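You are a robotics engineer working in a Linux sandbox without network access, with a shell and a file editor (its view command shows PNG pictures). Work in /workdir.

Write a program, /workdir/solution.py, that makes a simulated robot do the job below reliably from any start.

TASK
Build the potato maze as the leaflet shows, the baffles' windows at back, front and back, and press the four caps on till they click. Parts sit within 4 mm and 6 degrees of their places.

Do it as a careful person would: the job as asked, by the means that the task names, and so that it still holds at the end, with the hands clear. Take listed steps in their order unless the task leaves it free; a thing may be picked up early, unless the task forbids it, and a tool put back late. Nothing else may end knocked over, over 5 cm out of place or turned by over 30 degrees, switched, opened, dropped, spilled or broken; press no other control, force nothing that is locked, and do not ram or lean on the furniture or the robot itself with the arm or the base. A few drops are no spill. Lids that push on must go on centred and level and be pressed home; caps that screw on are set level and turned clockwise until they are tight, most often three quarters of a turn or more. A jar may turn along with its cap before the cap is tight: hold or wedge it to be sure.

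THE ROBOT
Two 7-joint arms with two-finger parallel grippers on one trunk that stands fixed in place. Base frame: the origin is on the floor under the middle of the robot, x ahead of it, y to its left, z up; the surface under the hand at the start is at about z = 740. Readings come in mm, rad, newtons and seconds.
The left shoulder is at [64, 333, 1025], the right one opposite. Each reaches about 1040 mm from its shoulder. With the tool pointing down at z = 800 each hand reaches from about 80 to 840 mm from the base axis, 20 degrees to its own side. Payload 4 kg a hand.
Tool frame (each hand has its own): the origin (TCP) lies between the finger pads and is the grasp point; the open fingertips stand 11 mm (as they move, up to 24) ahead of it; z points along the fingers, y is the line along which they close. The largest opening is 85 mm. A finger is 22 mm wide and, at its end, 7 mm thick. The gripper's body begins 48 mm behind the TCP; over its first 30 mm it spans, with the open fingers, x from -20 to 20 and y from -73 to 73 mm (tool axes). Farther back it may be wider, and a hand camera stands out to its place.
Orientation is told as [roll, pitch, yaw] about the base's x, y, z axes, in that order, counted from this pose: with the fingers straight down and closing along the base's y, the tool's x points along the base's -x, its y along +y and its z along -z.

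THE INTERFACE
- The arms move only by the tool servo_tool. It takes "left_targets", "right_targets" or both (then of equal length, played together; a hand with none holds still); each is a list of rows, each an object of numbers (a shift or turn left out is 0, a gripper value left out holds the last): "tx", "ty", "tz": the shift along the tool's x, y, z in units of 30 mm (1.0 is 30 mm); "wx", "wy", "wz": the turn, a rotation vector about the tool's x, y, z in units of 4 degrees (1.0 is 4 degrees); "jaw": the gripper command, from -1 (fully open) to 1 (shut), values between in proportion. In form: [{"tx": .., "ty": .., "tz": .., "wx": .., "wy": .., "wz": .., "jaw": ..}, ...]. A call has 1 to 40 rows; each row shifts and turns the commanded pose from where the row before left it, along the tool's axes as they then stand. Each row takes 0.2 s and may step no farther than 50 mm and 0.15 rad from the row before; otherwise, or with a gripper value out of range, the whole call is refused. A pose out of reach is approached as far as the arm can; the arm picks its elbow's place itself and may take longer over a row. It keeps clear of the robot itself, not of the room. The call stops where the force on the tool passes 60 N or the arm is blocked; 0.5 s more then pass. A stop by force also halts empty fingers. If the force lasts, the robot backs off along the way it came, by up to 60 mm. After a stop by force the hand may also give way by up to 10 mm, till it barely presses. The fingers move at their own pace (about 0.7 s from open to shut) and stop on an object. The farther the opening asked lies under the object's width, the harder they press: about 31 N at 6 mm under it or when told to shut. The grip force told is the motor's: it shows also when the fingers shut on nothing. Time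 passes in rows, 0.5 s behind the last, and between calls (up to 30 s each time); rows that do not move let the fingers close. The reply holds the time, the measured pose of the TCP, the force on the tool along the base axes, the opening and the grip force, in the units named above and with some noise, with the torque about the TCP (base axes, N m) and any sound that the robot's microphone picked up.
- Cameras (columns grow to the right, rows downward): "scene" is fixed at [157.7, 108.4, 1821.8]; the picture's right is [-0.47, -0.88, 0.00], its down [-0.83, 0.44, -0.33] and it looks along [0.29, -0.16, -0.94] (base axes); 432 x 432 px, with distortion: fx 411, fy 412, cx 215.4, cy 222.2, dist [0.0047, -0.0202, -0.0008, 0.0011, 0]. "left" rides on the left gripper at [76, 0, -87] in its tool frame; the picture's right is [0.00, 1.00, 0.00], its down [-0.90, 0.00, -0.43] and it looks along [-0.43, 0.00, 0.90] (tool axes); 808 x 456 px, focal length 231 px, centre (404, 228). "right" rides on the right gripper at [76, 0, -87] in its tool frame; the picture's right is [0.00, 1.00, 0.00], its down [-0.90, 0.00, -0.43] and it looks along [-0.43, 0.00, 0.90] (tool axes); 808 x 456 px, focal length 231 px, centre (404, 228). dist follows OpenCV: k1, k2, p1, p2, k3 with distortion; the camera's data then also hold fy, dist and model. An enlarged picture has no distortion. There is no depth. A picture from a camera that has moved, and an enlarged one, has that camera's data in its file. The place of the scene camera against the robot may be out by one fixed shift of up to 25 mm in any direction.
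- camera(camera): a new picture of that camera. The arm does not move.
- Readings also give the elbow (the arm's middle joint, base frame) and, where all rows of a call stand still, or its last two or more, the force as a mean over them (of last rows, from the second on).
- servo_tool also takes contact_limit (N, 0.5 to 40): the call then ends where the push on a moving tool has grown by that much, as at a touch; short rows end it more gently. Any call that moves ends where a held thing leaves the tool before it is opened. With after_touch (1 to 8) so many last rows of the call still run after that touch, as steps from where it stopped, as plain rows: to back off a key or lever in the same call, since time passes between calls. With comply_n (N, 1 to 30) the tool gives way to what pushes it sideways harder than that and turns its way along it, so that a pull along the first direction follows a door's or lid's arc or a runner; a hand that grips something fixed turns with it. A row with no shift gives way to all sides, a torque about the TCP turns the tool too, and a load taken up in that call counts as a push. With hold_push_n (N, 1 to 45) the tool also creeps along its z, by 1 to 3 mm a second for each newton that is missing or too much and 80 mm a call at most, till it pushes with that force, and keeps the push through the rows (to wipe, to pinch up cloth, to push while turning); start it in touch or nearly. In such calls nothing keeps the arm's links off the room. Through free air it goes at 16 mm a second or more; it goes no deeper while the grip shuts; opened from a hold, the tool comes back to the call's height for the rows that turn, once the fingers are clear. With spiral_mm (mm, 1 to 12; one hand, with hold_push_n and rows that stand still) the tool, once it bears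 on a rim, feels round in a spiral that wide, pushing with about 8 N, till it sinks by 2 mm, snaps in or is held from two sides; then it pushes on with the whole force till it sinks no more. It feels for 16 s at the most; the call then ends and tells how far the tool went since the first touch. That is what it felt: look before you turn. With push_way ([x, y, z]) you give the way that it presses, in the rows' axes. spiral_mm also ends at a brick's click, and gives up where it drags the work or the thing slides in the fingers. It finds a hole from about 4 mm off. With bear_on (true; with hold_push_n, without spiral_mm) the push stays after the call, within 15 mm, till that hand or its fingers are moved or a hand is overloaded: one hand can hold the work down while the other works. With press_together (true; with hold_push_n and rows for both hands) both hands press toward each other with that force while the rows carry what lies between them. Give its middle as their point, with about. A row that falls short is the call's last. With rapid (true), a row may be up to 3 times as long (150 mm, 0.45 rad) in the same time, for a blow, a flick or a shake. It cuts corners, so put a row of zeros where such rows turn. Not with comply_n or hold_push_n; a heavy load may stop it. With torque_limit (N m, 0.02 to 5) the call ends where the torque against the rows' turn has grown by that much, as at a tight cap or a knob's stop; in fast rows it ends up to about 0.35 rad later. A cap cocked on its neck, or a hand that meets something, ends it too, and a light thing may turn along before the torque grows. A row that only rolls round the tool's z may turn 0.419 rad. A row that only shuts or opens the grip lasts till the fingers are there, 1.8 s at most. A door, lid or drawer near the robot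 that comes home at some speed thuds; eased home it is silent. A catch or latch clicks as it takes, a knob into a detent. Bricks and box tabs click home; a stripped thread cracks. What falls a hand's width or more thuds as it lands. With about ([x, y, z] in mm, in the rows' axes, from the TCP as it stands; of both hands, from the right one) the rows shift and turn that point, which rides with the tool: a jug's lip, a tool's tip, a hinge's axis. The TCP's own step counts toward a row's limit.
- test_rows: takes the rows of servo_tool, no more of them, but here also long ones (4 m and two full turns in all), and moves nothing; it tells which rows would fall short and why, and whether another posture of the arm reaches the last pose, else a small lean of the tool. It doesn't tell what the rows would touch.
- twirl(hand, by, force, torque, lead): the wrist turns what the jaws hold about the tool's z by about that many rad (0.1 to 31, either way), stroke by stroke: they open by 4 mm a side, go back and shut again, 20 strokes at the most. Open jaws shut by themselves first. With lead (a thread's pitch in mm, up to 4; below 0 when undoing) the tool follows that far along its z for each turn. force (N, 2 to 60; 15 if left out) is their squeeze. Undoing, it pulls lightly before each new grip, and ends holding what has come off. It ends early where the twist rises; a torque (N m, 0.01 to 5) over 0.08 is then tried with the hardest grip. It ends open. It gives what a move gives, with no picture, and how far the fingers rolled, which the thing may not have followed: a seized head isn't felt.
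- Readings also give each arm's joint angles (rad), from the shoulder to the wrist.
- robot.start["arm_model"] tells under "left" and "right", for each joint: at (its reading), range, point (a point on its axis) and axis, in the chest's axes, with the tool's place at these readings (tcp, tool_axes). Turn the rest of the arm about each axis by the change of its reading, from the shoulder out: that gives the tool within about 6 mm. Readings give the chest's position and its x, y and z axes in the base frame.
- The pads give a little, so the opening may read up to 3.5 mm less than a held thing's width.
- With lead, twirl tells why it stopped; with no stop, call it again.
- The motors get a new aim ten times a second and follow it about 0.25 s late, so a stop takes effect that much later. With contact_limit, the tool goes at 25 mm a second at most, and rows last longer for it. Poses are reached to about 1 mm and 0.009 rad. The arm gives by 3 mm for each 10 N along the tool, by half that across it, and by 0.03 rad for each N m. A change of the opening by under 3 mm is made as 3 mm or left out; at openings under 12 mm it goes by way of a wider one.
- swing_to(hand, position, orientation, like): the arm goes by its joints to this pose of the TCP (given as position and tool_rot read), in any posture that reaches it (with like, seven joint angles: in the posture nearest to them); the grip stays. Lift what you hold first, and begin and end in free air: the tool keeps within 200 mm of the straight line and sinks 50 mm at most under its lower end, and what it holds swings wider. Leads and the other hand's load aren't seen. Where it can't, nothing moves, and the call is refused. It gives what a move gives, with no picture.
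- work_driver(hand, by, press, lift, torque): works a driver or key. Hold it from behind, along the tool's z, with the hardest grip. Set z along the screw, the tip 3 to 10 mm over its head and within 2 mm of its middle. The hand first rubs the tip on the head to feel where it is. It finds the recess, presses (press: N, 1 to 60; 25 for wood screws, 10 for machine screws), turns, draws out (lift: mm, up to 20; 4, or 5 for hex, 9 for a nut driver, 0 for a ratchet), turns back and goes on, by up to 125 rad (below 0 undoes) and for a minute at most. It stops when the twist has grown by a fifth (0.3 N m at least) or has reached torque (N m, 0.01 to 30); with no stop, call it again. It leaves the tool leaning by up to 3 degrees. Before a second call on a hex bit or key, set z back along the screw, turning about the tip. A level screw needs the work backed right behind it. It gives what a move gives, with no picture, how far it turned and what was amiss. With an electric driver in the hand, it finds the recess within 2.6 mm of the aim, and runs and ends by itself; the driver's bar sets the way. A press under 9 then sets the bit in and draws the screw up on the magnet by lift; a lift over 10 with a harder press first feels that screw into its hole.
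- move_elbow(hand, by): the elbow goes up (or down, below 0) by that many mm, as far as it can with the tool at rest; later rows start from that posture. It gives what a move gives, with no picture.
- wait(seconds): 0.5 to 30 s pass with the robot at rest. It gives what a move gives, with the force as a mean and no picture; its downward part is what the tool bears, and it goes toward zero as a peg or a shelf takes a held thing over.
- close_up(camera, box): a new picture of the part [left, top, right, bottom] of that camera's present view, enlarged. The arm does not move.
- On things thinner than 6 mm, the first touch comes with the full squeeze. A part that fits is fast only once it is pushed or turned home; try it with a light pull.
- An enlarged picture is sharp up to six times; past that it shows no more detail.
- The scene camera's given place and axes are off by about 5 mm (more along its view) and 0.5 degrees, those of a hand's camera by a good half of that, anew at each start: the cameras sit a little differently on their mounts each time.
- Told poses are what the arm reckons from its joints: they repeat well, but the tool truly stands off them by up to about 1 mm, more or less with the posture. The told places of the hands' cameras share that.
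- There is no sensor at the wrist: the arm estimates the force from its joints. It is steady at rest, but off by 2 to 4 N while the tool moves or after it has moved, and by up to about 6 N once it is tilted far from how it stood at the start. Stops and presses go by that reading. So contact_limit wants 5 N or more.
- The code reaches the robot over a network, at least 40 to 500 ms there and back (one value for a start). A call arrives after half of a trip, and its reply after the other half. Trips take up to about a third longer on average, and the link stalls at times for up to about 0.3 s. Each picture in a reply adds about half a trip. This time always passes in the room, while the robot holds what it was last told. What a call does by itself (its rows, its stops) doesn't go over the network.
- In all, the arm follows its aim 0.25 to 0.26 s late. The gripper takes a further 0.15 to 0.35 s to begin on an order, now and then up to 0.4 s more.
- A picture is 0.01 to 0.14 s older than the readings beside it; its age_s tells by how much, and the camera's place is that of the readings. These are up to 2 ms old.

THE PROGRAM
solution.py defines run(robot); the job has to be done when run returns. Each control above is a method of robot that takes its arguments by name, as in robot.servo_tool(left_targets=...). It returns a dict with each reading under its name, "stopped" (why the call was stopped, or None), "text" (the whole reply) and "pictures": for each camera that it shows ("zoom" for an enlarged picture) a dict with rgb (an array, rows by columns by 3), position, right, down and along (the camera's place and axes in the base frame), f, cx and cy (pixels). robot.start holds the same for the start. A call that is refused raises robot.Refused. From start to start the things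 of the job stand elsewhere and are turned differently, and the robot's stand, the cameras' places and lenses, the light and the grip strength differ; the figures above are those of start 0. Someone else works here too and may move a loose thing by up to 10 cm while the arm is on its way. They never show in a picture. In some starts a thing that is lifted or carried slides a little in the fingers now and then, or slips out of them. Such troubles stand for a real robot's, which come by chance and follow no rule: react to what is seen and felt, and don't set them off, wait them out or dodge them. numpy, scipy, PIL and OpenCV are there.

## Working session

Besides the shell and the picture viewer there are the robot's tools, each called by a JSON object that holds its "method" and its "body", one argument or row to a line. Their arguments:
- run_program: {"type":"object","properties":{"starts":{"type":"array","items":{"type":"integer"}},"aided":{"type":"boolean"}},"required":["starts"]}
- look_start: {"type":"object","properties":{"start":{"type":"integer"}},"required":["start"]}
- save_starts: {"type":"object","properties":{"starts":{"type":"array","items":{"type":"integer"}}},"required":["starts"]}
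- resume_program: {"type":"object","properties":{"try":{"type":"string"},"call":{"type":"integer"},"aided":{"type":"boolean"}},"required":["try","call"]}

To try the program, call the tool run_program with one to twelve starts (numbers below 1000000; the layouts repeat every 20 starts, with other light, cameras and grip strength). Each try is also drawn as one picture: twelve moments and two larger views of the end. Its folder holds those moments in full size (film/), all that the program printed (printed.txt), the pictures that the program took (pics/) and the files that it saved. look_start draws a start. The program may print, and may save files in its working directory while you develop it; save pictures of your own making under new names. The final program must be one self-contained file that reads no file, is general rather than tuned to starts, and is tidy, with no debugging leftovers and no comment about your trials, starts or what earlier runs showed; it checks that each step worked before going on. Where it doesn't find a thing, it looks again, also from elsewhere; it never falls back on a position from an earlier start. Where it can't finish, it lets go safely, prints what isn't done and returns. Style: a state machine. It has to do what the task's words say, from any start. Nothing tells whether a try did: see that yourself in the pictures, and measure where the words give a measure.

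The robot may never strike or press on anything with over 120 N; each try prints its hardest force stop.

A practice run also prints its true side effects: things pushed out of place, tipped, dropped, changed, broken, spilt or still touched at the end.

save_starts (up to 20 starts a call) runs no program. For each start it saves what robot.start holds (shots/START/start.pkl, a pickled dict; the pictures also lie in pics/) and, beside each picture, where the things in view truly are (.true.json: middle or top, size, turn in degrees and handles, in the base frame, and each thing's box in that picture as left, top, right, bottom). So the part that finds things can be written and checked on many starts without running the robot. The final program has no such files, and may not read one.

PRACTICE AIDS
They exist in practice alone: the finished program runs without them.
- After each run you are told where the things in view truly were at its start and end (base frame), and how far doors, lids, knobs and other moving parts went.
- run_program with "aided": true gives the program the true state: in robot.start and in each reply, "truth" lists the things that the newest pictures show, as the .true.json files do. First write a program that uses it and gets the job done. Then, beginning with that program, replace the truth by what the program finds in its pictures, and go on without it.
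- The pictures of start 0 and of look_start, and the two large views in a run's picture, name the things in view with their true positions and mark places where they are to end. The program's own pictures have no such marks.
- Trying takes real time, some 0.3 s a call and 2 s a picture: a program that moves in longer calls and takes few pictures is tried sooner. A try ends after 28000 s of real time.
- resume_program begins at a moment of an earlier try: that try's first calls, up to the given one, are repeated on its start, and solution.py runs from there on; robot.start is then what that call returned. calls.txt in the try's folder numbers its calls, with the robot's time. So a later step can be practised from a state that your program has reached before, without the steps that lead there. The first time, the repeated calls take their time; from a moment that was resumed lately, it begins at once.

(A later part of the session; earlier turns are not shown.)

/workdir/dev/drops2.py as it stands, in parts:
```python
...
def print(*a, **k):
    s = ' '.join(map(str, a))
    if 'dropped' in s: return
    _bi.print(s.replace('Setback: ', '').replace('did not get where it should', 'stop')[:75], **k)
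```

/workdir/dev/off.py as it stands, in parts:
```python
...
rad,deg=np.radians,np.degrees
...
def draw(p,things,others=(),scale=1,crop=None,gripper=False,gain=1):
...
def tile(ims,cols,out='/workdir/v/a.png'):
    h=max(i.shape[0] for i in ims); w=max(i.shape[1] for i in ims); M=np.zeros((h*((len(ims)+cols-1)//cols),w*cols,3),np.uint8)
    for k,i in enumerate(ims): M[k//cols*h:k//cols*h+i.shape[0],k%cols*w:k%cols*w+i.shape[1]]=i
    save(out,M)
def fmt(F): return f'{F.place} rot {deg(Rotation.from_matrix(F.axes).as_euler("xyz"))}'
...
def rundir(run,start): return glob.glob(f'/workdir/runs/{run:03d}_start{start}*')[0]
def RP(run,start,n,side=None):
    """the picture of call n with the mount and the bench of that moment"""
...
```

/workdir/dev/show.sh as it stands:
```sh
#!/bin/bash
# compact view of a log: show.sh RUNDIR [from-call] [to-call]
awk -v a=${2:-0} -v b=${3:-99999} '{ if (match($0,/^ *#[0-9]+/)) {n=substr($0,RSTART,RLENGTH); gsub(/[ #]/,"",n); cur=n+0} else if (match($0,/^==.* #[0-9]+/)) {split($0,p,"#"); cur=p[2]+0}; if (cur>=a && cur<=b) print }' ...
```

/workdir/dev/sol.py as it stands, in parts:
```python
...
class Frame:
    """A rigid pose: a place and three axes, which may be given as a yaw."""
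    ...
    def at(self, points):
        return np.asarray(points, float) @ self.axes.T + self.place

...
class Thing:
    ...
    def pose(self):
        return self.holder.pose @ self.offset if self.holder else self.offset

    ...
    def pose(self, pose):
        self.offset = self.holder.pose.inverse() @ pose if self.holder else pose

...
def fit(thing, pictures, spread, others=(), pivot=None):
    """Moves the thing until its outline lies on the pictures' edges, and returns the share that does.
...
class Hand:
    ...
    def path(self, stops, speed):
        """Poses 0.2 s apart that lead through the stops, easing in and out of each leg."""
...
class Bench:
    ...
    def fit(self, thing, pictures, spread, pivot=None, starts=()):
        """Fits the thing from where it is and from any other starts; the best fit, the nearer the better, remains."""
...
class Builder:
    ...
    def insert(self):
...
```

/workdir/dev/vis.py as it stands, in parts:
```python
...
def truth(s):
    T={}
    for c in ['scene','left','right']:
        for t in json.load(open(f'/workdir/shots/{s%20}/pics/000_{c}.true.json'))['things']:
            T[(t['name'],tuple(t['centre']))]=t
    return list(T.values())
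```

{"method": "run_program", "body": {
  "starts": [120,121,122,123,124,125,126,127,128,129,130,131],
  "aided": true
}}

```text
start 120: the program ran to its end; ended at 868 s after 474 calls; force stops 0; side effects: none; picture: runs/031_start120/film.png
truly, at the start (base frame, mm): maze base middle [420.0, -50.0, 752.0], turned -162.0 degrees; window wall middle [348.0, 235.0, 791.0], turned -78.0 degrees; black baffle middle [387.0, 244.0, 798.0], turned -78.0 degrees; black baffle middle [426.0, 252.0, 798.0], turned -78.0 degrees; black baffle middle [466.0, 260.0, 798.0], turned -78.0 degrees; short wall middle [505.0, 269.0, 791.0], turned -78.0 degrees; clear pane middle [544.0, 277.0, 791.0], turned -78.0 degrees; long wall middle [583.0, 285.0, 791.0], turned -78.0 degrees; corner post middle [459.0, -303.0, 811.0], turned -97.0 degrees; corner post middle [453.0, -356.0, 811.0], turned -97.0 degrees; corner post middle [447.0, -410.0, 811.0], turned -97.0 degrees; corner post middle [440.0, -464.0, 811.0], turned -97.0 degrees; clay pot middle [380.0, -290.0, 762.0], turned -97.0 degrees; seed potato middle [372.0, -362.0, 772.0], turned -97.0 degrees; maze lid middle [559.0, -396.0, 757.0], turned -97.0 degrees; post cap middle [392.0, -422.0, 752.0], turned 83.0 degrees
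truly, at the end (base frame, mm): maze base middle [420.0, -50.0, 752.0], turned -162.0 degrees; window wall middle [321.0, -82.0, 808.0], turned -72.0 degrees; black baffle middle [438.0, -45.0, 801.0], turned -72.0 degrees; black baffle middle [400.0, -57.0, 801.0], turned 108.0 degrees; black baffle middle [362.0, -69.0, 801.0], turned -72.0 degrees; short wall middle [521.0, -19.0, 808.0], turned -72.0 degrees; clear pane middle [405.0, -2.0, 809.0], turned 18.0 degrees; long wall middle [436.0, -98.0, 809.0], turned 18.0 degrees; corner post middle [535.0, -66.0, 809.0], turned -72.0 degrees; corner post middle [336.0, -130.0, 809.0], turned -162.0 degrees; corner post middle [305.0, -35.0, 809.0], turned 18.0 degrees; corner post middle [505.0, 30.0, 809.0], turned -162.0 degrees; clay pot middle [479.0, -32.0, 776.0], turned -79.0 degrees; seed potato middle [479.0, -32.0, 812.0], turned -139.0 degrees; maze lid middle [420.0, -51.0, 867.0], turned 18.0 degrees; post cap middle [536.0, -66.0, 868.0], turned -139.0 degrees
The potato maze is built.
calls 474 clock 868 real 1223

start 121: the program ran to its end; ended at 834 s after 494 calls; force stops 0; side effects: none; picture: runs/031_start121/film.png
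truly, at the start (base frame, mm): maze base middle [609.0, 85.0, 752.0], turned -89.0 degrees; window wall middle [459.0, 388.0, 791.0], turned -84.0 degrees; black baffle middle [499.0, 393.0, 798.0], turned -84.0 degrees; black baffle middle [539.0, 397.0, 798.0], turned -84.0 degrees; black baffle middle [578.0, 402.0, 798.0], turned -84.0 degrees; short wall middle [618.0, 406.0, 791.0], turned -84.0 degrees; clear pane middle [658.0, 411.0, 791.0], turned -84.0 degrees; long wall middle [698.0, 415.0, 791.0], turned -84.0 degrees; corner post middle [530.0, -214.0, 811.0], turned -82.0 degrees; corner post middle [537.0, -268.0, 811.0], turned -82.0 degrees; corner post middle [544.0, -321.0, 811.0], turned -82.0 degrees; corner post middle [552.0, -375.0, 811.0], turned -82.0 degrees; clay pot middle [450.0, -221.0, 762.0], turned -82.0 degrees; seed potato middle [460.0, -293.0, 772.0], turned -82.0 degrees; maze lid middle [650.0, -280.0, 757.0], turned -82.0 degrees; post cap middle [494.0, -346.0, 752.0], turned 98.0 degrees
truly, at the end (base frame, mm): maze base middle [609.0, 85.0, 752.0], turned -89.0 degrees; window wall middle [612.0, -20.0, 808.0], turned -179.0 degrees; black baffle middle [610.0, 105.0, 801.0], turned 1.0 degrees; black baffle middle [610.0, 60.0, 801.0], turned -179.0 degrees; black baffle middle [611.0, 21.0, 801.0], turned 1.0 degrees; short wall middle [609.0, 190.0, 808.0], turned -179.0 degrees; clear pane middle [560.0, 84.0, 809.0], turned 91.0 degrees; long wall middle [659.0, 86.0, 809.0], turned 91.0 degrees; corner post middle [658.0, 190.0, 809.0], turned -89.0 degrees; corner post middle [661.0, -19.0, 809.0], turned 91.0 degrees; corner post middle [561.0, -21.0, 809.0], turned 91.0 degrees; corner post middle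 [557.0, 189.0, 809.0], turned 1.0 degrees; clay pot middle [609.0, 145.0, 776.0], turned 9.0 degrees; seed potato middle [608.0, 146.0, 812.0], turned -127.0 degrees; maze lid middle [609.0, 84.0, 867.0], turned -90.0 degrees; post cap middle [661.0, -19.0, 868.0], turned -172.0 degrees
The potato maze is built.
calls 494 clock 834 real 1257

start 122: the program ran to its end; ended at 883 s after 474 calls; force stops 0; side effects: none; picture: runs/031_start122/film.png
truly, at the start (base frame, mm): maze base middle [486.0, 36.0, 752.0], turned -32.0 degrees; window wall middle [353.0, 292.0, 791.0], turned -72.0 degrees; black baffle middle [390.0, 305.0, 798.0], turned -72.0 degrees; black baffle middle [428.0, 317.0, 798.0], turned -72.0 degrees; black baffle middle [466.0, 330.0, 798.0], turned -72.0 degrees; short wall middle [504.0, 342.0, 791.0], turned -72.0 degrees; clear pane middle [542.0, 355.0, 791.0], turned -72.0 degrees; long wall middle [580.0, 368.0, 791.0], turned -72.0 degrees; corner post middle [424.0, -193.0, 811.0], turned -94.0 degrees; corner post middle [420.0, -246.0, 811.0], turned -94.0 degrees; corner post middle [416.0, -300.0, 811.0], turned -94.0 degrees; corner post middle [411.0, -354.0, 811.0], turned -94.0 degrees; clay pot middle [345.0, -182.0, 762.0], turned -94.0 degrees; seed potato middle [339.0, -255.0, 772.0], turned -94.0 degrees; maze lid middle [527.0, -282.0, 757.0], turned -94.0 degrees; post cap middle [361.0, -314.0, 752.0], turned 86.0 degrees
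truly, at the end (base frame, mm): maze base middle [486.0, 36.0, 752.0], turned -31.0 degrees; window wall middle [576.0, -18.0, 808.0], turned -121.0 degrees; black baffle middle [471.0, 46.0, 801.0], turned 59.0 degrees; black baffle middle [503.0, 26.0, 801.0], turned -121.0 degrees; black baffle middle [541.0, 2.0, 801.0], turned 59.0 degrees; short wall middle [396.0, 91.0, 808.0], turned 59.0 degrees; clear pane middle [460.0, -7.0, 809.0], turned -31.0 degrees; long wall middle [512.0, 79.0, 809.0], turned -31.0 degrees; corner post middle [423.0, 133.0, 809.0], turned 149.0 degrees; corner post middle [601.0, 24.0, 809.0], turned -32.0 degrees; corner post middle [549.0, -62.0, 809.0], turned -32.0 degrees; corner post middle [370.0, 48.0, 809.0], turned -32.0 degrees; clay pot middle [434.0, 68.0, 776.0], turned 9.0 degrees; seed potato middle [433.0, 68.0, 812.0], turned -7.0 degrees; maze lid middle [486.0, 36.0, 868.0], turned -32.0 degrees; post cap middle [423.0, 133.0, 868.0], turned 68.0 degrees
The potato maze is built.
calls 474 clock 883 real 1294

start 123: the program ran to its end; ended at 797 s after 475 calls; force stops 0; side effects: none; picture: runs/031_start123/film.png
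truly, at the start (base frame, mm): maze base middle [456.0, 10.0, 752.0], turned 110.0 degrees; window wall middle [422.0, 354.0, 791.0], turned -86.0 degrees; black baffle middle [461.0, 357.0, 798.0], turned -86.0 degrees; black baffle middle [501.0, 359.0, 798.0], turned -86.0 degrees; black baffle middle [541.0, 362.0, 798.0], turned -86.0 degrees; short wall middle [581.0, 365.0, 791.0], turned -86.0 degrees; clear pane middle [621.0, 367.0, 791.0], turned -86.0 degrees; long wall middle [661.0, 370.0, 791.0], turned -86.0 degrees; corner post middle [493.0, -237.0, 811.0], turned -84.0 degrees; corner post middle [499.0, -291.0, 811.0], turned -84.0 degrees; corner post middle [505.0, -344.0, 811.0], turned -84.0 degrees; corner post middle [511.0, -398.0, 811.0], turned -84.0 degrees; clay pot middle [413.0, -241.0, 762.0], turned -84.0 degrees; seed potato middle [421.0, -314.0, 772.0], turned -84.0 degrees; maze lid middle [611.0, -306.0, 757.0], turned -84.0 degrees; post cap middle [454.0, -368.0, 752.0], turned 96.0 degrees
truly, at the end (base frame, mm): maze base middle [456.0, 10.0, 752.0], turned 110.0 degrees; window wall middle [422.0, 109.0, 808.0], turned 20.0 degrees; black baffle middle [464.0, -9.0, 801.0], turned -160.0 degrees; black baffle middle [448.0, 35.0, 801.0], turned 20.0 degrees; black baffle middle [434.0, 70.0, 801.0], turned -160.0 degrees; short wall middle [494.0, -88.0, 808.0], turned -160.0 degrees; clear pane middle [504.0, 27.0, 809.0], turned -70.0 degrees; long wall middle [410.0, -7.0, 809.0], turned -70.0 degrees; corner post middle [446.0, -105.0, 809.0], turned -160.0 degrees; corner post middle [373.0, 91.0, 809.0], turned -70.0 degrees; corner post middle [467.0, 126.0, 809.0], turned -70.0 degrees; corner post middle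 [540.0, -71.0, 809.0], turned 20.0 degrees; clay pot middle [477.0, -47.0, 776.0], turned -64.0 degrees; seed potato middle [477.0, -46.0, 812.0], turned -95.0 degrees; maze lid middle [455.0, 10.0, 867.0], turned -70.0 degrees; post cap middle [446.0, -105.0, 868.0], turned -169.0 degrees
The potato maze is built.
calls 475 clock 797 real 1228

start 124: the program ran to its end; ended at 824 s after 490 calls; force stops 0; side effects: none; picture: runs/031_start124/film.png
truly, at the start (base frame, mm): maze base middle [535.0, 107.0, 752.0], turned 8.0 degrees; window wall middle [407.0, 358.0, 791.0], turned -97.0 degrees; black baffle middle [447.0, 353.0, 798.0], turned -97.0 degrees; black baffle middle [487.0, 348.0, 798.0], turned -97.0 degrees; black baffle middle [526.0, 343.0, 798.0], turned -97.0 degrees; short wall middle [566.0, 338.0, 791.0], turned -97.0 degrees; clear pane middle [606.0, 334.0, 791.0], turned -97.0 degrees; long wall middle [646.0, 329.0, 791.0], turned -97.0 degrees; corner post middle [496.0, -150.0, 811.0], turned -81.0 degrees; corner post middle [505.0, -203.0, 811.0], turned -81.0 degrees; corner post middle [513.0, -256.0, 811.0], turned -81.0 degrees; corner post middle [522.0, -310.0, 811.0], turned -81.0 degrees; clay pot middle [416.0, -159.0, 762.0], turned -81.0 degrees; seed potato middle [428.0, -231.0, 772.0], turned -81.0 degrees; maze lid middle [617.0, -212.0, 757.0], turned -81.0 degrees; post cap middle [464.0, -283.0, 752.0], turned 99.0 degrees
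truly, at the end (base frame, mm): maze base middle [535.0, 107.0, 752.0], turned 8.0 degrees; window wall middle [639.0, 120.0, 808.0], turned 98.0 degrees; black baffle middle [517.0, 104.0, 801.0], turned 98.0 degrees; black baffle middle [555.0, 109.0, 801.0], turned -82.0 degrees; black baffle middle [595.0, 115.0, 801.0], turned 98.0 degrees; short wall middle [431.0, 92.0, 808.0], turned 98.0 degrees; clear pane middle [542.0, 57.0, 809.0], turned -172.0 degrees; long wall middle [529.0, 156.0, 809.0], turned -172.0 degrees; corner post middle [424.0, 142.0, 809.0], turned -172.0 degrees; corner post middle [632.0, 171.0, 809.0], turned 8.0 degrees; corner post middle [646.0, 72.0, 809.0], turned -172.0 degrees; corner post middle [438.0, 43.0, 809.0], turned -82.0 degrees; clay pot middle [476.0, 98.0, 776.0], turned -118.0 degrees; seed potato middle [475.0, 99.0, 812.0], turned -133.0 degrees; maze lid middle [535.0, 107.0, 868.0], turned 8.0 degrees; post cap middle [424.0, 142.0, 868.0], turned 62.0 degrees
The potato maze is built.
calls 490 clock 824 real 1187

start 125: the program ran to its end; ended at 820 s after 484 calls; force stops 0; side effects: none; picture: runs/031_start125/film.png
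truly, at the start (base frame, mm): maze base middle [416.0, 31.0, 752.0], turned 48.0 degrees; window wall middle [328.0, 365.0, 791.0], turned -88.0 degrees; black baffle middle [368.0, 367.0, 798.0], turned -88.0 degrees; black baffle middle [408.0, 369.0, 798.0], turned -88.0 degrees; black baffle middle [448.0, 371.0, 798.0], turned -88.0 degrees; short wall middle [488.0, 372.0, 791.0], turned -88.0 degrees; clear pane middle [528.0, 374.0, 791.0], turned -88.0 degrees; long wall middle [568.0, 376.0, 791.0], turned -88.0 degrees; corner post middle [425.0, -215.0, 811.0], turned -96.0 degrees; corner post middle [419.0, -268.0, 811.0], turned -96.0 degrees; corner post middle [414.0, -322.0, 811.0], turned -96.0 degrees; corner post middle [408.0, -376.0, 811.0], turned -96.0 degrees; clay pot middle [346.0, -202.0, 762.0], turned -96.0 degrees; seed potato middle [338.0, -275.0, 772.0], turned -96.0 degrees; maze lid middle [526.0, -306.0, 757.0], turned -96.0 degrees; post cap middle [359.0, -334.0, 752.0], turned 84.0 degrees
truly, at the end (base frame, mm): maze base middle [416.0, 31.0, 752.0], turned 48.0 degrees; window wall middle [486.0, 109.0, 808.0], turned 138.0 degrees; black baffle middle [403.0, 18.0, 801.0], turned 138.0 degrees; black baffle middle [429.0, 45.0, 801.0], turned -42.0 degrees; black baffle middle [457.0, 76.0, 801.0], turned 138.0 degrees; short wall middle [346.0, -48.0, 808.0], turned 139.0 degrees; clear pane middle [453.0, -2.0, 809.0], turned -132.0 degrees; long wall middle [379.0, 64.0, 809.0], turned -132.0 degrees; corner post middle [309.0, -14.0, 809.0], turned -132.0 degrees; corner post middle [448.0, 143.0, 809.0], turned -132.0 degrees; corner post middle [523.0, 76.0, 809.0], turned -132.0 degrees; corner post middle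 [383.0, -81.0, 809.0], turned -42.0 degrees; clay pot middle [376.0, -15.0, 776.0], turned 32.0 degrees; seed potato middle [375.0, -15.0, 812.0], turned 12.0 degrees; maze lid middle [415.0, 31.0, 867.0], turned -131.0 degrees; post cap middle [309.0, -14.0, 868.0], turned 114.0 degrees
The potato maze is built.
calls 484 clock 820 real 1197

start 126: the program ran to its end; ended at 924 s after 491 calls; force stops 0; side effects: none; picture: runs/031_start126/film.png
truly, at the start (base frame, mm): maze base middle [428.0, 20.0, 752.0], turned 153.0 degrees; window wall middle [389.0, 364.0, 791.0], turned -70.0 degrees; black baffle middle [426.0, 378.0, 798.0], turned -70.0 degrees; black baffle middle [464.0, 391.0, 798.0], turned -70.0 degrees; black baffle middle [502.0, 405.0, 798.0], turned -70.0 degrees; short wall middle [540.0, 418.0, 791.0], turned -70.0 degrees; clear pane middle [577.0, 432.0, 791.0], turned -70.0 degrees; long wall middle [615.0, 445.0, 791.0], turned -70.0 degrees; corner post middle [444.0, -245.0, 811.0], turned -80.0 degrees; corner post middle [453.0, -298.0, 811.0], turned -80.0 degrees; corner post middle [463.0, -351.0, 811.0], turned -80.0 degrees; corner post middle [472.0, -404.0, 811.0], turned -80.0 degrees; clay pot middle [365.0, -255.0, 762.0], turned -80.0 degrees; seed potato middle [377.0, -327.0, 772.0], turned -80.0 degrees; maze lid middle [566.0, -305.0, 757.0], turned -80.0 degrees; post cap middle [414.0, -378.0, 752.0], turned 100.0 degrees
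truly, at the end (base frame, mm): maze base middle [428.0, 20.0, 752.0], turned 153.0 degrees; window wall middle [334.0, 67.0, 809.0], turned -117.0 degrees; black baffle middle [444.0, 11.0, 801.0], turned -117.0 degrees; black baffle middle [406.0, 30.0, 801.0], turned 63.0 degrees; black baffle middle [371.0, 49.0, 801.0], turned -117.0 degrees; short wall middle [522.0, -28.0, 808.0], turned -118.0 degrees; clear pane middle [452.0, 64.0, 809.0], turned -27.0 degrees; long wall middle [406.0, -25.0, 809.0], turned -27.0 degrees; corner post middle [499.0, -73.0, 809.0], turned -117.0 degrees; corner post middle [311.0, 23.0, 809.0], turned -27.0 degrees; corner post middle [358.0, 112.0, 809.0], turned -27.0 degrees; corner post middle [544.0, 16.0, 809.0], turned -27.0 degrees; clay pot middle [483.0, -8.0, 776.0], turned -32.0 degrees; seed potato middle [482.0, -8.0, 812.0], turned -107.0 degrees; maze lid middle [427.0, 19.0, 868.0], turned -27.0 degrees; post cap middle [499.0, -73.0, 868.0], turned -47.0 degrees
The potato maze is built.
calls 491 clock 924 real 1324

start 127: the program ran to its end; ended at 908 s after 481 calls; force stops 0; side effects: none; picture: runs/031_start127/film.png
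truly, at the start (base frame, mm): maze base middle [454.0, 59.0, 752.0], turned -14.0 degrees; window wall middle [375.0, 365.0, 791.0], turned -99.0 degrees; black baffle middle [414.0, 358.0, 798.0], turned -99.0 degrees; black baffle middle [453.0, 352.0, 798.0], turned -99.0 degrees; black baffle middle [493.0, 345.0, 798.0], turned -99.0 degrees; short wall middle [533.0, 339.0, 791.0], turned -99.0 degrees; clear pane middle [572.0, 333.0, 791.0], turned -99.0 degrees; long wall middle [612.0, 326.0, 791.0], turned -99.0 degrees; corner post middle [437.0, -151.0, 811.0], turned -86.0 degrees; corner post middle [441.0, -205.0, 811.0], turned -86.0 degrees; corner post middle [445.0, -259.0, 811.0], turned -86.0 degrees; corner post middle [448.0, -313.0, 811.0], turned -86.0 degrees; clay pot middle [357.0, -152.0, 762.0], turned -86.0 degrees; seed potato middle [362.0, -225.0, 772.0], turned -86.0 degrees; maze lid middle [552.0, -224.0, 757.0], turned -86.0 degrees; post cap middle [393.0, -280.0, 752.0], turned 94.0 degrees
truly, at the end (base frame, mm): maze base middle [454.0, 59.0, 752.0], turned -14.0 degrees; window wall middle [557.0, 34.0, 808.0], turned 77.0 degrees; black baffle middle [437.0, 63.0, 801.0], turned 76.0 degrees; black baffle middle [474.0, 54.0, 801.0], turned -104.0 degrees; black baffle middle [518.0, 43.0, 801.0], turned 76.0 degrees; short wall middle [352.0, 84.0, 808.0], turned 77.0 degrees; clear pane middle [444.0, 10.0, 809.0], turned 166.0 degrees; long wall middle [467.0, 108.0, 809.0], turned 166.0 degrees; corner post middle [364.0, 133.0, 809.0], turned 166.0 degrees; corner post middle [568.0, 83.0, 809.0], turned 166.0 degrees; corner post middle [545.0, -14.0, 809.0], turned -14.0 degrees; clay pot middle [396.0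, 73.0, 776.0], turned -55.0 degrees; seed potato middle [396.0, 73.0, 812.0], turned 5.0 degrees; maze lid middle [454.0, 59.0, 867.0], turned -13.0 degrees; post cap middle [569.0, 83.0, 868.0], turned -160.0 degrees; post cap middle [364.0, 133.0, 868.0], turned 125.0 degrees
The potato maze is built.
calls 481 clock 908 real 1373

start 128: the program ran to its end; ended at 676 s after 436 calls; force stops 0; side effects: none; picture: runs/031_start128/film.png
truly, at the start (base frame, mm): maze base middle [496.0, 55.0, 752.0], turned -4.0 degrees; window wall middle [463.0, 296.0, 791.0], turned -78.0 degrees; black baffle middle [502.0, 304.0, 798.0], turned -78.0 degrees; black baffle middle [541.0, 313.0, 798.0], turned -78.0 degrees; black baffle middle [580.0, 321.0, 798.0], turned -78.0 degrees; short wall middle [619.0, 329.0, 791.0], turned -78.0 degrees; clear pane middle [658.0, 337.0, 791.0], turned -78.0 degrees; long wall middle [698.0, 345.0, 791.0], turned -78.0 degrees; corner post middle [531.0, -165.0, 811.0], turned -88.0 degrees; corner post middle [533.0, -219.0, 811.0], turned -88.0 degrees; corner post middle [535.0, -273.0, 811.0], turned -88.0 degrees; corner post middle [537.0, -327.0, 811.0], turned -88.0 degrees; clay pot middle [451.0, -164.0, 762.0], turned -88.0 degrees; seed potato middle [454.0, -237.0, 772.0], turned -88.0 degrees; maze lid middle [644.0, -242.0, 757.0], turned -88.0 degrees; post cap middle [483.0, -293.0, 752.0], turned 92.0 degrees
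truly, at the end (base frame, mm): maze base middle [496.0, 55.0, 752.0], turned -4.0 degrees; window wall middle [463.0, 296.0, 791.0], turned -78.0 degrees; black baffle middle [475.0, 56.0, 801.0], turned 86.0 degrees; black baffle middle [516.0, 54.0, 801.0], turned -94.0 degrees; black baffle middle [562.0, 50.0, 801.0], turned 86.0 degrees; short wall middle [619.0, 329.0, 791.0], turned -78.0 degrees; clear pane middle [658.0, 337.0, 791.0], turned -78.0 degrees; long wall middle [698.0, 345.0, 791.0], turned -78.0 degrees; corner post middle [395.0, 112.0, 809.0], turned 176.0 degrees; corner post middle [604.0, 98.0, 809.0], turned 176.0 degrees; corner post middle [597.0, -2.0, 809.0], turned 176.0 degrees; corner post middle [594.0, -330.0, 767.0], turned -88.0 degrees; clay pot middle [436.0, 60.0, 776.0], turned -108.0 degrees; seed potato middle [437.0, 59.0, 812.0], turned -139.0 degrees; maze lid middle [644.0, -242.0, 757.0], turned -88.0 degrees; post cap middle [483.0, -293.0, 752.0], turned 92.0 degrees
[#252 insert] Setback: the post 4 has not gone into its seat.
[#274 insert] Setback: the post 4 has not gone into its seat.
[#296 insert] Setback: the post 4 has not gone into its seat.
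[#319 insert] Setback: the post 4 has not gone into its seat.
[#341 insert] Setback: the post 4 has not gone into its seat.
[#363 insert] Setback: the post 4 has not gone into its seat.
[#385 insert] Setback: the post 4 has not gone into its seat.
[#407 insert] Setback: the post 4 has not gone into its seat.
[#429 insert] Setback: the post 4 has not gone into its seat.
Not done: fit post 4, fit window wall, fit short wall, fit long wall, fit clear pane, fit lid, fit cap 1, fit cap 2, fit cap 3, fit cap 4.
calls 436 clock 676 real 987

start 129: the program ran to its end; ended at 915 s after 469 calls; force stops 0; side effects: none; picture: runs/031_start129/film.png
truly, at the start (base frame, mm): maze base middle [452.0, 182.0, 752.0], turned -77.0 degrees; window wall middle [298.0, 497.0, 791.0], turned -93.0 degrees; black baffle middle [338.0, 495.0, 798.0], turned -93.0 degrees; black baffle middle [378.0, 492.0, 798.0], turned -93.0 degrees; black baffle middle [418.0, 490.0, 798.0], turned -93.0 degrees; short wall middle [458.0, 488.0, 791.0], turned -93.0 degrees; clear pane middle [498.0, 485.0, 791.0], turned -93.0 degrees; long wall middle [538.0, 483.0, 791.0], turned -93.0 degrees; corner post middle [399.0, -72.0, 811.0], turned -82.0 degrees; corner post middle [406.0, -126.0, 811.0], turned -82.0 degrees; corner post middle [413.0, -179.0, 811.0], turned -82.0 degrees; corner post middle [421.0, -233.0, 811.0], turned -82.0 degrees; clay pot middle [319.0, -79.0, 762.0], turned -82.0 degrees; seed potato middle [329.0, -151.0, 772.0], turned -82.0 degrees; maze lid middle [519.0, -138.0, 757.0], turned -82.0 degrees; post cap middle [363.0, -204.0, 752.0], turned 98.0 degrees
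truly, at the end (base frame, mm): maze base middle [452.0, 182.0, 752.0], turned -77.0 degrees; window wall middle [476.0, 79.0, 809.0], turned -167.0 degrees; black baffle middle [448.0, 202.0, 801.0], turned 13.0 degrees; black baffle middle [458.0, 156.0, 801.0], turned -167.0 degrees; black baffle middle [467.0, 116.0, 801.0], turned 13.0 degrees; short wall middle [429.0, 284.0, 808.0], turned -167.0 degrees; clear pane middle [403.0, 171.0, 809.0], turned 103.0 degrees; long wall middle [501.0, 193.0, 809.0], turned 103.0 degrees; corner post middle [477.0, 295.0, 809.0], turned -77.0 degrees; corner post middle [524.0, 91.0, 809.0], turned -77.0 degrees; corner post middle [426.0, 68.0, 809.0], turned -77.0 degrees; corner post middle [380.0, 272.0, 809.0], turned -167.0 degrees; clay pot middle [439.0, 241.0, 776.0], turned -9.0 degrees; seed potato middle [439.0, 240.0, 812.0], turned -26.0 degrees; maze lid middle [451.0, 182.0, 868.0], turned -77.0 degrees; post cap middle [380.0, 272.0, 868.0], turned 66.0 degrees
The potato maze is built.
calls 469 clock 915 real 1281

start 130: the program ran to its end; ended at 864 s after 478 calls; force stops 0; side effects: none; picture: runs/031_start130/film.png
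truly, at the start (base frame, mm): maze base middle [444.0, 53.0, 752.0], turned 106.0 degrees; window wall middle [295.0, 332.0, 791.0], turned -81.0 degrees; black baffle middle [334.0, 338.0, 798.0], turned -81.0 degrees; black baffle middle [374.0, 344.0, 798.0], turned -81.0 degrees; black baffle middle [413.0, 350.0, 798.0], turned -81.0 degrees; short wall middle [453.0, 357.0, 791.0], turned -81.0 degrees; clear pane middle [493.0, 363.0, 791.0], turned -81.0 degrees; long wall middle [532.0, 369.0, 791.0], turned -81.0 degrees; corner post middle [367.0, -187.0, 811.0], turned -87.0 degrees; corner post middle [370.0, -241.0, 811.0], turned -87.0 degrees; corner post middle [373.0, -295.0, 811.0], turned -87.0 degrees; corner post middle [376.0, -349.0, 811.0], turned -87.0 degrees; clay pot middle [287.0, -188.0, 762.0], turned -87.0 degrees; seed potato middle [291.0, -261.0, 772.0], turned -87.0 degrees; maze lid middle [481.0, -262.0, 757.0], turned -87.0 degrees; post cap middle [321.0, -316.0, 752.0], turned 93.0 degrees
truly, at the end (base frame, mm): maze base middle [444.0, 53.0, 752.0], turned 105.0 degrees; window wall middle [416.0, 153.0, 808.0], turned -165.0 degrees; black baffle middle [450.0, 35.0, 801.0], turned -165.0 degrees; black baffle middle [439.0, 75.0, 801.0], turned 15.0 degrees; black baffle middle [428.0, 113.0, 801.0], turned -165.0 degrees; short wall middle [473.0, -49.0, 808.0], turned 15.0 degrees; clear pane middle [493.0, 66.0, 809.0], turned -74.0 degrees; long wall middle [396.0, 39.0, 809.0], turned -75.0 degrees; corner post middle [424.0, -62.0, 809.0], turned -74.0 degrees; corner post middle [368.0, 140.0, 809.0], turned 105.0 degrees; corner post middle [464.0, 167.0, 809.0], turned 106.0 degrees; corner post middle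 [520.0, -35.0, 809.0], turned 15.0 degrees; clay pot middle [461.0, -6.0, 776.0], turned 48.0 degrees; seed potato middle [461.0, -7.0, 812.0], turned 34.0 degrees; maze lid middle [444.0, 53.0, 867.0], turned -75.0 degrees; post cap middle [424.0, -62.0, 868.0], turned 169.0 degrees
The potato maze is built.
calls 478 clock 863 real 1240

start 131: the program ran to its end; ended at 849 s after 505 calls; force stops 0; side effects: none; picture: runs/031_start131/film.png
truly, at the start (base frame, mm): maze base middle [498.0, -23.0, 752.0], turned -66.0 degrees; window wall middle [459.0, 411.0, 791.0], turned -115.0 degrees; black baffle middle [495.0, 395.0, 798.0], turned -115.0 degrees; black baffle middle [532.0, 378.0, 798.0], turned -115.0 degrees; black baffle middle [568.0, 361.0, 798.0], turned -115.0 degrees; short wall middle [604.0, 345.0, 791.0], turned -115.0 degrees; clear pane middle [641.0, 328.0, 791.0], turned -115.0 degrees; long wall middle [677.0, 311.0, 791.0], turned -115.0 degrees; corner post middle [525.0, -315.0, 811.0], turned -91.0 degrees; corner post middle [524.0, -369.0, 811.0], turned -91.0 degrees; corner post middle [523.0, -423.0, 811.0], turned -91.0 degrees; corner post middle [521.0, -477.0, 811.0], turned -91.0 degrees; clay pot middle [446.0, -309.0, 762.0], turned -91.0 degrees; seed potato middle [444.0, -382.0, 772.0], turned -91.0 degrees; maze lid middle [633.0, -399.0, 757.0], turned -91.0 degrees; post cap middle [469.0, -439.0, 752.0], turned 89.0 degrees
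truly, at the end (base frame, mm): maze base middle [498.0, -23.0, 752.0], turned -65.0 degrees; window wall middle [542.0, -119.0, 808.0], turned -156.0 degrees; black baffle middle [490.0, -7.0, 801.0], turned 25.0 degrees; black baffle middle [507.0, -42.0, 801.0], turned -155.0 degrees; black baffle middle [524.0, -79.0, 801.0], turned 25.0 degrees; short wall middle [455.0, 73.0, 808.0], turned -155.0 degrees; clear pane middle [452.0, -44.0, 809.0], turned 115.0 degrees; long wall middle [544.0, -3.0, 809.0], turned 115.0 degrees; corner post middle [500.0, 93.0, 809.0], turned 115.0 degrees; corner post middle [587.0, -98.0, 809.0], turned 115.0 degrees; corner post middle [496.0, -139.0, 809.0], turned 115.0 degrees; corner post middle [409.0, 52.0, 809.0], turned -66.0 degrees; clay pot middle [472.0, 32.0, 776.0], turned -142.0 degrees; seed potato middle [472.0, 31.0, 812.0], turned -20.0 degrees; maze lid middle [497.0, -24.0, 867.0], turned -66.0 degrees; post cap middle [500.0, 93.0, 868.0], turned 84.0 degrees
[#381 take] Setback: the cap 2 has gone from under the hand.
The potato maze is built.
calls 505 clock 849 real 1246
```

```bash
cd /workdir; W=165 dev/show.sh 031_start128 222 262
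```

```text
 #222 t384 r 11r p[ 539.4 -327.2 917.6] F[ 0.5 -1.7 -1.3] w38.1 
 fit post stand [223] s1.5 -> 0.68 d[ 0.41 1.47 -0.08][0. 0. 0.01] 
 search post stand [223] r130 [(0.38, 539.0, -246.0, -87), (0.28, 539.0, -246.0, 93), (0.22, 539.0, -228.0, -87), (0.2, 536.0, -195.0, 93), (0.2, 539.0, -267.0, 93),
 fit post stand [223] s5.0 -> 0.71 d[ 0.3 -1.52 -0.07][ 0. 0. -0.69] 
 fit post stand [223] s5.0 -> 0.53 d[-0.82 1.53 -0.09][ 0. 0. -0.74] 
 fit post stand [223] s5.0 -> 0.49 d[ 5.94 -2.27 -0.04][ 0. 0. -0.73] 
 fit post stand [223] s5.0 -> 0.70 d[ 2.14 0.54 -0.06][ 0. 0. -0.61] 
 fit post stand [223] s5.0 -> 0.31 d[-0.29 0.41 -0.07][ 0. 0. -0.35] 
 fit post stand [223] s5.0 -> 0.38 d[-2. -0.54 0. ][ 0. 0. -0.62] 
 fit post 4 [223] s0.3 -> 0.83 d[ 0.03 0.04 -0.03][-0.05 -0.06 -0.04] TRUTH d[ 1.5 -0.2 -0. ] dyaw 0.3 tilt 0 
== take post 4 #223 t384
 plan right lean 0 twist 2 spare 241
 #224 t387 r 1r p[ 539.7 -327.7 917.5] F[ 0.9 -1.5 -1. ] w38.1 
 #225 t388 r 1r cl9 p[ 540.3 -327.2 906.6] F[ 0.3 -0.2 -1. ] w38.1 
 fit post 4 [226] s0.3 -> 0.87 d[-0.08 0.02 -0.01][0.08 0.04 0.06] TRUTH d[ 1.5 -0.2 -0. ] dyaw 0.3 tilt 0 
 fit post 4 [223, 226] s0.3 -> 0.85 d[-0. 0.03 -0.03][-0.05 0.01 -0.01] TRUTH d[ 1.6 -0.2 -0.1] dyaw 0.3 tilt 0 
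 #227 t392 r 3r cl9 p[ 540. -327.3 836.4] F[ 0.3 -0.2 1.3] w38.1 
 #228 t393 r 1r p[ 540. -326.9 836.7] F[-0.5 0.4 1.2] w20.1 
 fit post 4 [229] s0.3 -> 0.84 d[ 0.12 -0.91 -0.06][ 0.18 -0.11 -0. ] TRUTH d[ 1.7 -0.9 -0.1] dyaw 0.4 tilt 0 
 #230 t396 r 12r p[ 539.9 -327.3 990.1] F[0.5 0.3 0.3] w20.1 
== align post 4 #230 t396
 #231 t399 r 10r p[432.9 -39.2 988. ] F[ 0.3 -0.8 -0.4] w20.1 
 fit base [232] s1.5 -> 0.86 d[ 0.2 0.61 -0.03][0. 0. 0.05] TRUTH d[ 0.2 0. -0. ] dyaw 0.2 tilt 0 
 fit post 4 [233] s0.5 -> 0.45 d[ 0.03 -0.43 3.47][-0.04 -0.11 -0.01] TRUTH d[ 1.6 -0.7 31.6] dyaw 0.5 tilt 1 
 fit post 4 [233] s0.5 -> 0.40 d[-0.24 -0.27 0.48][-0.06 0.17 -0.01] TRUTH d[ 1.2 -0.5 21.7] dyaw 0.5 tilt 1 
 fit post 4 [233] s0.5 -> 0.39 d[-0.04 -0.11 -0.72][ 0.01 0.06 -0.01] TRUTH d[ 1.4 -0.3 13.5] dyaw 0.5 tilt 1 
 fit post 4 [233] s0.5 -> 0.56 d[-0.16 -0.33 -2.25][ 0.04 0.15 -0. ] TRUTH d[ 1.2 -0.5 4.9] dyaw 0.5 tilt 1 
 fit post 4 [233] s0.5 -> 0.84 d[ 0.05 -0.88 0.16][ 0.04 -0.09 0.02] TRUTH d[ 1.6 -1.1 0.3] dyaw 0.5 tilt 1 
== insert post 4 #233 t399
 #234 t400 r 1r p[ 433.2 -39.9 1017.2] F[ 0.2 -1. 1.5] w20.1 
 #235 t401 r 2r p[ 387.5 13.8 1016.7] F[ 0.8 -0.4 -0.9] w20.1 
 #236 t407 r 6r cl9 p[387.7 14. 890.9] F[0.6 0.7 1.4] w20.1 
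 fit post 4 [237] s0.5 -> 0.81 d[0.34 0.38 0.16][-0. -0.46 0.02] TRUTH d[ 2.8 -1.5 1.4] dyaw 0.0 tilt 1 
 fit post 4 [237] s0.5 -> 0.60 d[ 0.21 0.37 -1.68][-0.04 -0.14 0.01] TRUTH d[ 2.6 -1.5 -7.4] dyaw 0.0 tilt 1 
 fit post 4 [237] s0.5 -> 0.54 d[-0.13 0.28 1.65][-0.03 0.14 0. ] TRUTH d[ 2.1 -1.5 -11.1] dyaw 0.0 tilt 1 
 fit post 4 [237] s0.5 -> 0.39 d[ 0.08 0.21 -1.55][-0.01 0.02 0. ] TRUTH d[ 2.4 -1.6 -21.3] dyaw 0.0 tilt 1 
 fit base [237] s0.5 -> 0.90 d[-0.21 -0.18 -0. ][ 0. 0. -0.04] TRUTH d[ 0. -0.1 -0. ] dyaw 0.1 tilt 0 
 #238 t408 r 1r cl8 p[387.7 13.5 882. ] F[ 0.7 -1.5 1.6] w20.1 
 #239 t410 r 11r cl7 p[387.8 14.2 880. ] F[ 1.3 -1.6 1.5] w20.1 stopped in row 5 (right hand): the force on the tool changed 
 #240 t411 r 1r p[387.4 13.8 882.6] F[ 0.8 -2. 0.1] w20.1 
 #241 t411 r 1r cl8 p[388.3 14.7 882.1] F[ 1. -2.2 0.1] w20.1 
 #242 t413 r 11r cl7 p[387.9 14.8 880.1] F[ 0.9 -0.4 -0.9] w20.1 stopped in row 6 (right hand): the force on the tool changed 
 #243 t414 r 1r p[387.5 14.5 882.2] F[ 1. -1.2 -0.6] w20.1 
 #244 t415 r 1r cl8 p[386.9 12.1 882.7] F[ 1.8 -1.7 -0.7] w20.1 
 #245 t417 r 12r cl7 p[387.5 12.6 880.1] F[ 0.8 -1.4 -0.5] w20.1 stopped in row 7 (right hand): the force on the tool changed 
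 #246 t417 r 1r p[387.4 12.4 882.5] F[ 0.5 -0.3 -1.7] w20.1 
 #247 t418 r 1r cl8 p[388.8 13.8 882.8] F[-0.5 -0.7 -1.9] w20.1 
 #248 t420 r 12r cl7 p[388.9 13.8 880. ] F[ 0.8 -0.9 -1.3] w20.1 stopped in row 5 (right hand): the force on the tool changed 
 #249 t421 r 1r p[388.7 13.6 882. ] F[ 0.8 1.3 -1.6] w20.1 
 #250 t421 r 1r cl8 p[386.4 13.2 882.9] F[ 1.1 0.3 -0.5] w20.1 
 #251 t423 r 12r cl7 p[386.8 13.5 880.1] F[ 0.6 -1.1 1.3] w20.1 stopped in row 6 (right hand): the force on the tool changed 
 #252 t424 r 1r p[386.9 13.6 882.1] F[-0.3 0. 0.7] w20.1 
!! SETBACK the post 4 has not gone into its seat
== recover post 4 #252 t424
 #253 t427 r 11r p[ 386.2 13.2 1018.5] F[ 0.2 0.2 -0.7] w20.1 
== align post 4 #253 t427
 #254 t428 r 2r p[ 433.1 -39.4 1017.3] F[ 0.7 0.5 -0.8] w20.1 
 fit base [255] s1.5 -> 0.86 d[ 0.31 -0.06 -0.1 ][ 0. 0. -0.03] TRUTH d[ 0.3 -0.2 -0.1] dyaw 0.1 tilt 0 
 fit post 4 [256] s0.5 -> 0.80 d[-0.06 0.33 0.16][-0.04 -0.06 0. ] TRUTH d[ 2.6 -0.5 -0.1] dyaw 0.1 tilt 2 
 fit post 4 [256] s0.5 -> 0.59 d[-0.18 0.3 0.6 ][-0.01 0.07 0. ] TRUTH d[ 2.5 -0.5 -6.6] dyaw 0.1 tilt 2 
 fit post 4 [256] s0.5 -> 0.53 d[-0.15 0.31 1.46][-0.01 0.01 0. ] TRUTH d[ 2.5 -0.5 -12.8] dyaw 0.1 tilt 2 
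 fit post 4 [256] s0.5 -> 0.43 d[-0.02 0.28 -1.32][0.01 0.02 0.01] TRUTH d[ 2.6 -0.5 -22.5] dyaw 0.1 tilt 2 
== insert post 4 #256 t428
 #257 t429 r 2r p[ 387.4 13.9 1017.2] F[0.7 0. 1.1] w20.1 
 #258 t435 r 6r cl9 p[388.3 13. 890.7] F[ 1.9 -0.7 0.9] w20.1 
 fit post 4 [259] s0.5 -> 0.85 d[ 0.07 0.01 -0.4 ][ 0.03 -0.19 0.01] TRUTH d[ 3. -1.2 0.9] dyaw 0.1 tilt 2 
 fit post 4 [259] s0.5 -> 0.69 d[-0.05 0.07 -2.2 ][ 0.07 0.01 -0. ] TRUTH d[ 2.8 -1.1 -7.9] dyaw 0.1 tilt 2 
 fit post 4 [259] s0.5 -> 0.69 d[-0.41 0.07 2.89][0.1 0.14 0. ] TRUTH d[ 2.4 -1. -9.8] dyaw 0.1 tilt 2 
 fit post 4 [259] s0.5 -> 0.54 d[-0.05 0.18 -1.96][ 0.1 0.06 -0. ] TRUTH d[ 2.8 -0.9 -21.6] dyaw 0.0 tilt 2 
 fit base [259] s0.5 -> 0.87 d[-0.13 0.11 0. ][0. 0. 0.01] TRUTH d[ 0.2 -0.1 -0.1] dyaw 0.1 tilt 0 
 #260 t436 r 1r cl8 p[387.3 13.7 883.1] F[ 2.4 -0.1 0.3] w20.1 
 #261 t438 r 12r cl7 p[388.4 13.1 880. ] F[0.1 0.5 1.7] w20.1 stopped in row 7 (right hand): the force on the tool changed 
 #262 t439 r 1r p[388.4 12.9 882.2] F[ 0.4 -0.8 0.5] w20.1 
```

```bash
cd /workdir && cat > dev/t_128.py <<'E'
import sys; sys.path.insert(0,'dev')
from off import *
TT={n:T for n,T in map(json.loads,open(rundir(31,128)+'/truth.jsonl'))}
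ims=[]
for n in (237,259,281,303):
    try: p,b=RP(31,128,n)
    except ValueError: continue
    part=b.posts[3]; hand=p.hand; before=part.pose
    t=min([t for t in TT[n] if t['name']=='corner post'],key=lambda t:np.linalg.norm(part.middle-t['centre']))
    print(n,t, 'tool',fmt(hand.pose),'f',round(p.focal))
    for tilt in (0.006,0.015,0.03):
        part.pose=before; pivot=Frame(hand.pose.at([0,0,12]),hand.pose.yaw)
        s=b.fit(part,[p],np.array([.5,.5,3,tilt*.6,tilt,.004]),pivot)
        print('   ',tilt,round(s,2),'mid-truth',part.middle-t['centre'],'foot',part.pose.place,'tilt',deg(part.pose.axes[:2,2]))
        if n==259 and tilt!=0.015: ims.append(draw(p,[part],[],scale=2,crop=40))
print(b.base.pose.at([-105,-50,0]))
tile(ims,2)
E
python3 dev/t_128.py
```

```text
237 {'name': 'corner post', 'centre': [386.0, 14.0, 836.0], 'size': [20.0, 20.0, 124.0], 'yaw': -94.0, 'tilt': 1, 'foot_top_z': [774.0, 899.0]} tool [387.7  14.  890.9] rot [179.77   0.11  -3.99] f 762
    0.006 0.81 mid-truth [ 2.86 -1.48  1.51] foot [389.43  12.48 775.51] tilt [-0.53  0.04]
    0.015 0.82 mid-truth [ 2.74 -1.43  1.23] foot [389.48  12.55 775.24] tilt [-0.68  0.02]
    0.03 0.92 mid-truth [ 1.08 -0.82  1.92] foot [385.51  13.82 775.95] tilt [ 1.45 -0.59]
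259 {'name': 'corner post', 'centre': [386.0, 13.0, 836.0], 'size': [20.0, 20.0, 124.0], 'yaw': -94.0, 'tilt': 2, 'foot_top_z': [774.0, 899.0]} tool [388.3  13.  890.7] rot [179.71   0.63  -3.99] f 757
    0.006 0.85 mid-truth [ 3.05 -1.19  1.01] foot [389.34  11.71 775.01] tilt [-0.27  0.1 ]
    0.015 0.86 mid-truth [ 2.99 -1.15  0.87] foot [389.36  11.77 774.87] tilt [-0.34  0.07]
    0.03 0.89 mid-truth [ 1.2  -0.99  1.78] foot [384.94  12.13 775.82] tilt [ 2.09 -0.11]
281 {'name': 'corner post', 'centre': [385.0, 13.0, 838.0], 'size': [20.0, 20.0, 124.0], 'yaw': -94.0, 'tilt': 2, 'foot_top_z': [775.0, 900.0]} tool [387.8  13.2 891.6] rot [179.89   1.03  -3.93] f 758
    0.006 0.87 mid-truth [ 2.96 -0.52  0.06] foot [387.83  12.68 776.06] tilt [ 0.12 -0.18]
    0.015 0.87 mid-truth [ 2.95 -0.43  0.1 ] foot [387.77  12.88 776.11] tilt [ 0.17 -0.29]
    0.03 0.9 mid-truth [ 1.24 -0.49  0.99] foot [383.5   12.79 777.05] tilt [ 2.53 -0.26]
[388.59  11.59 763.94]
```

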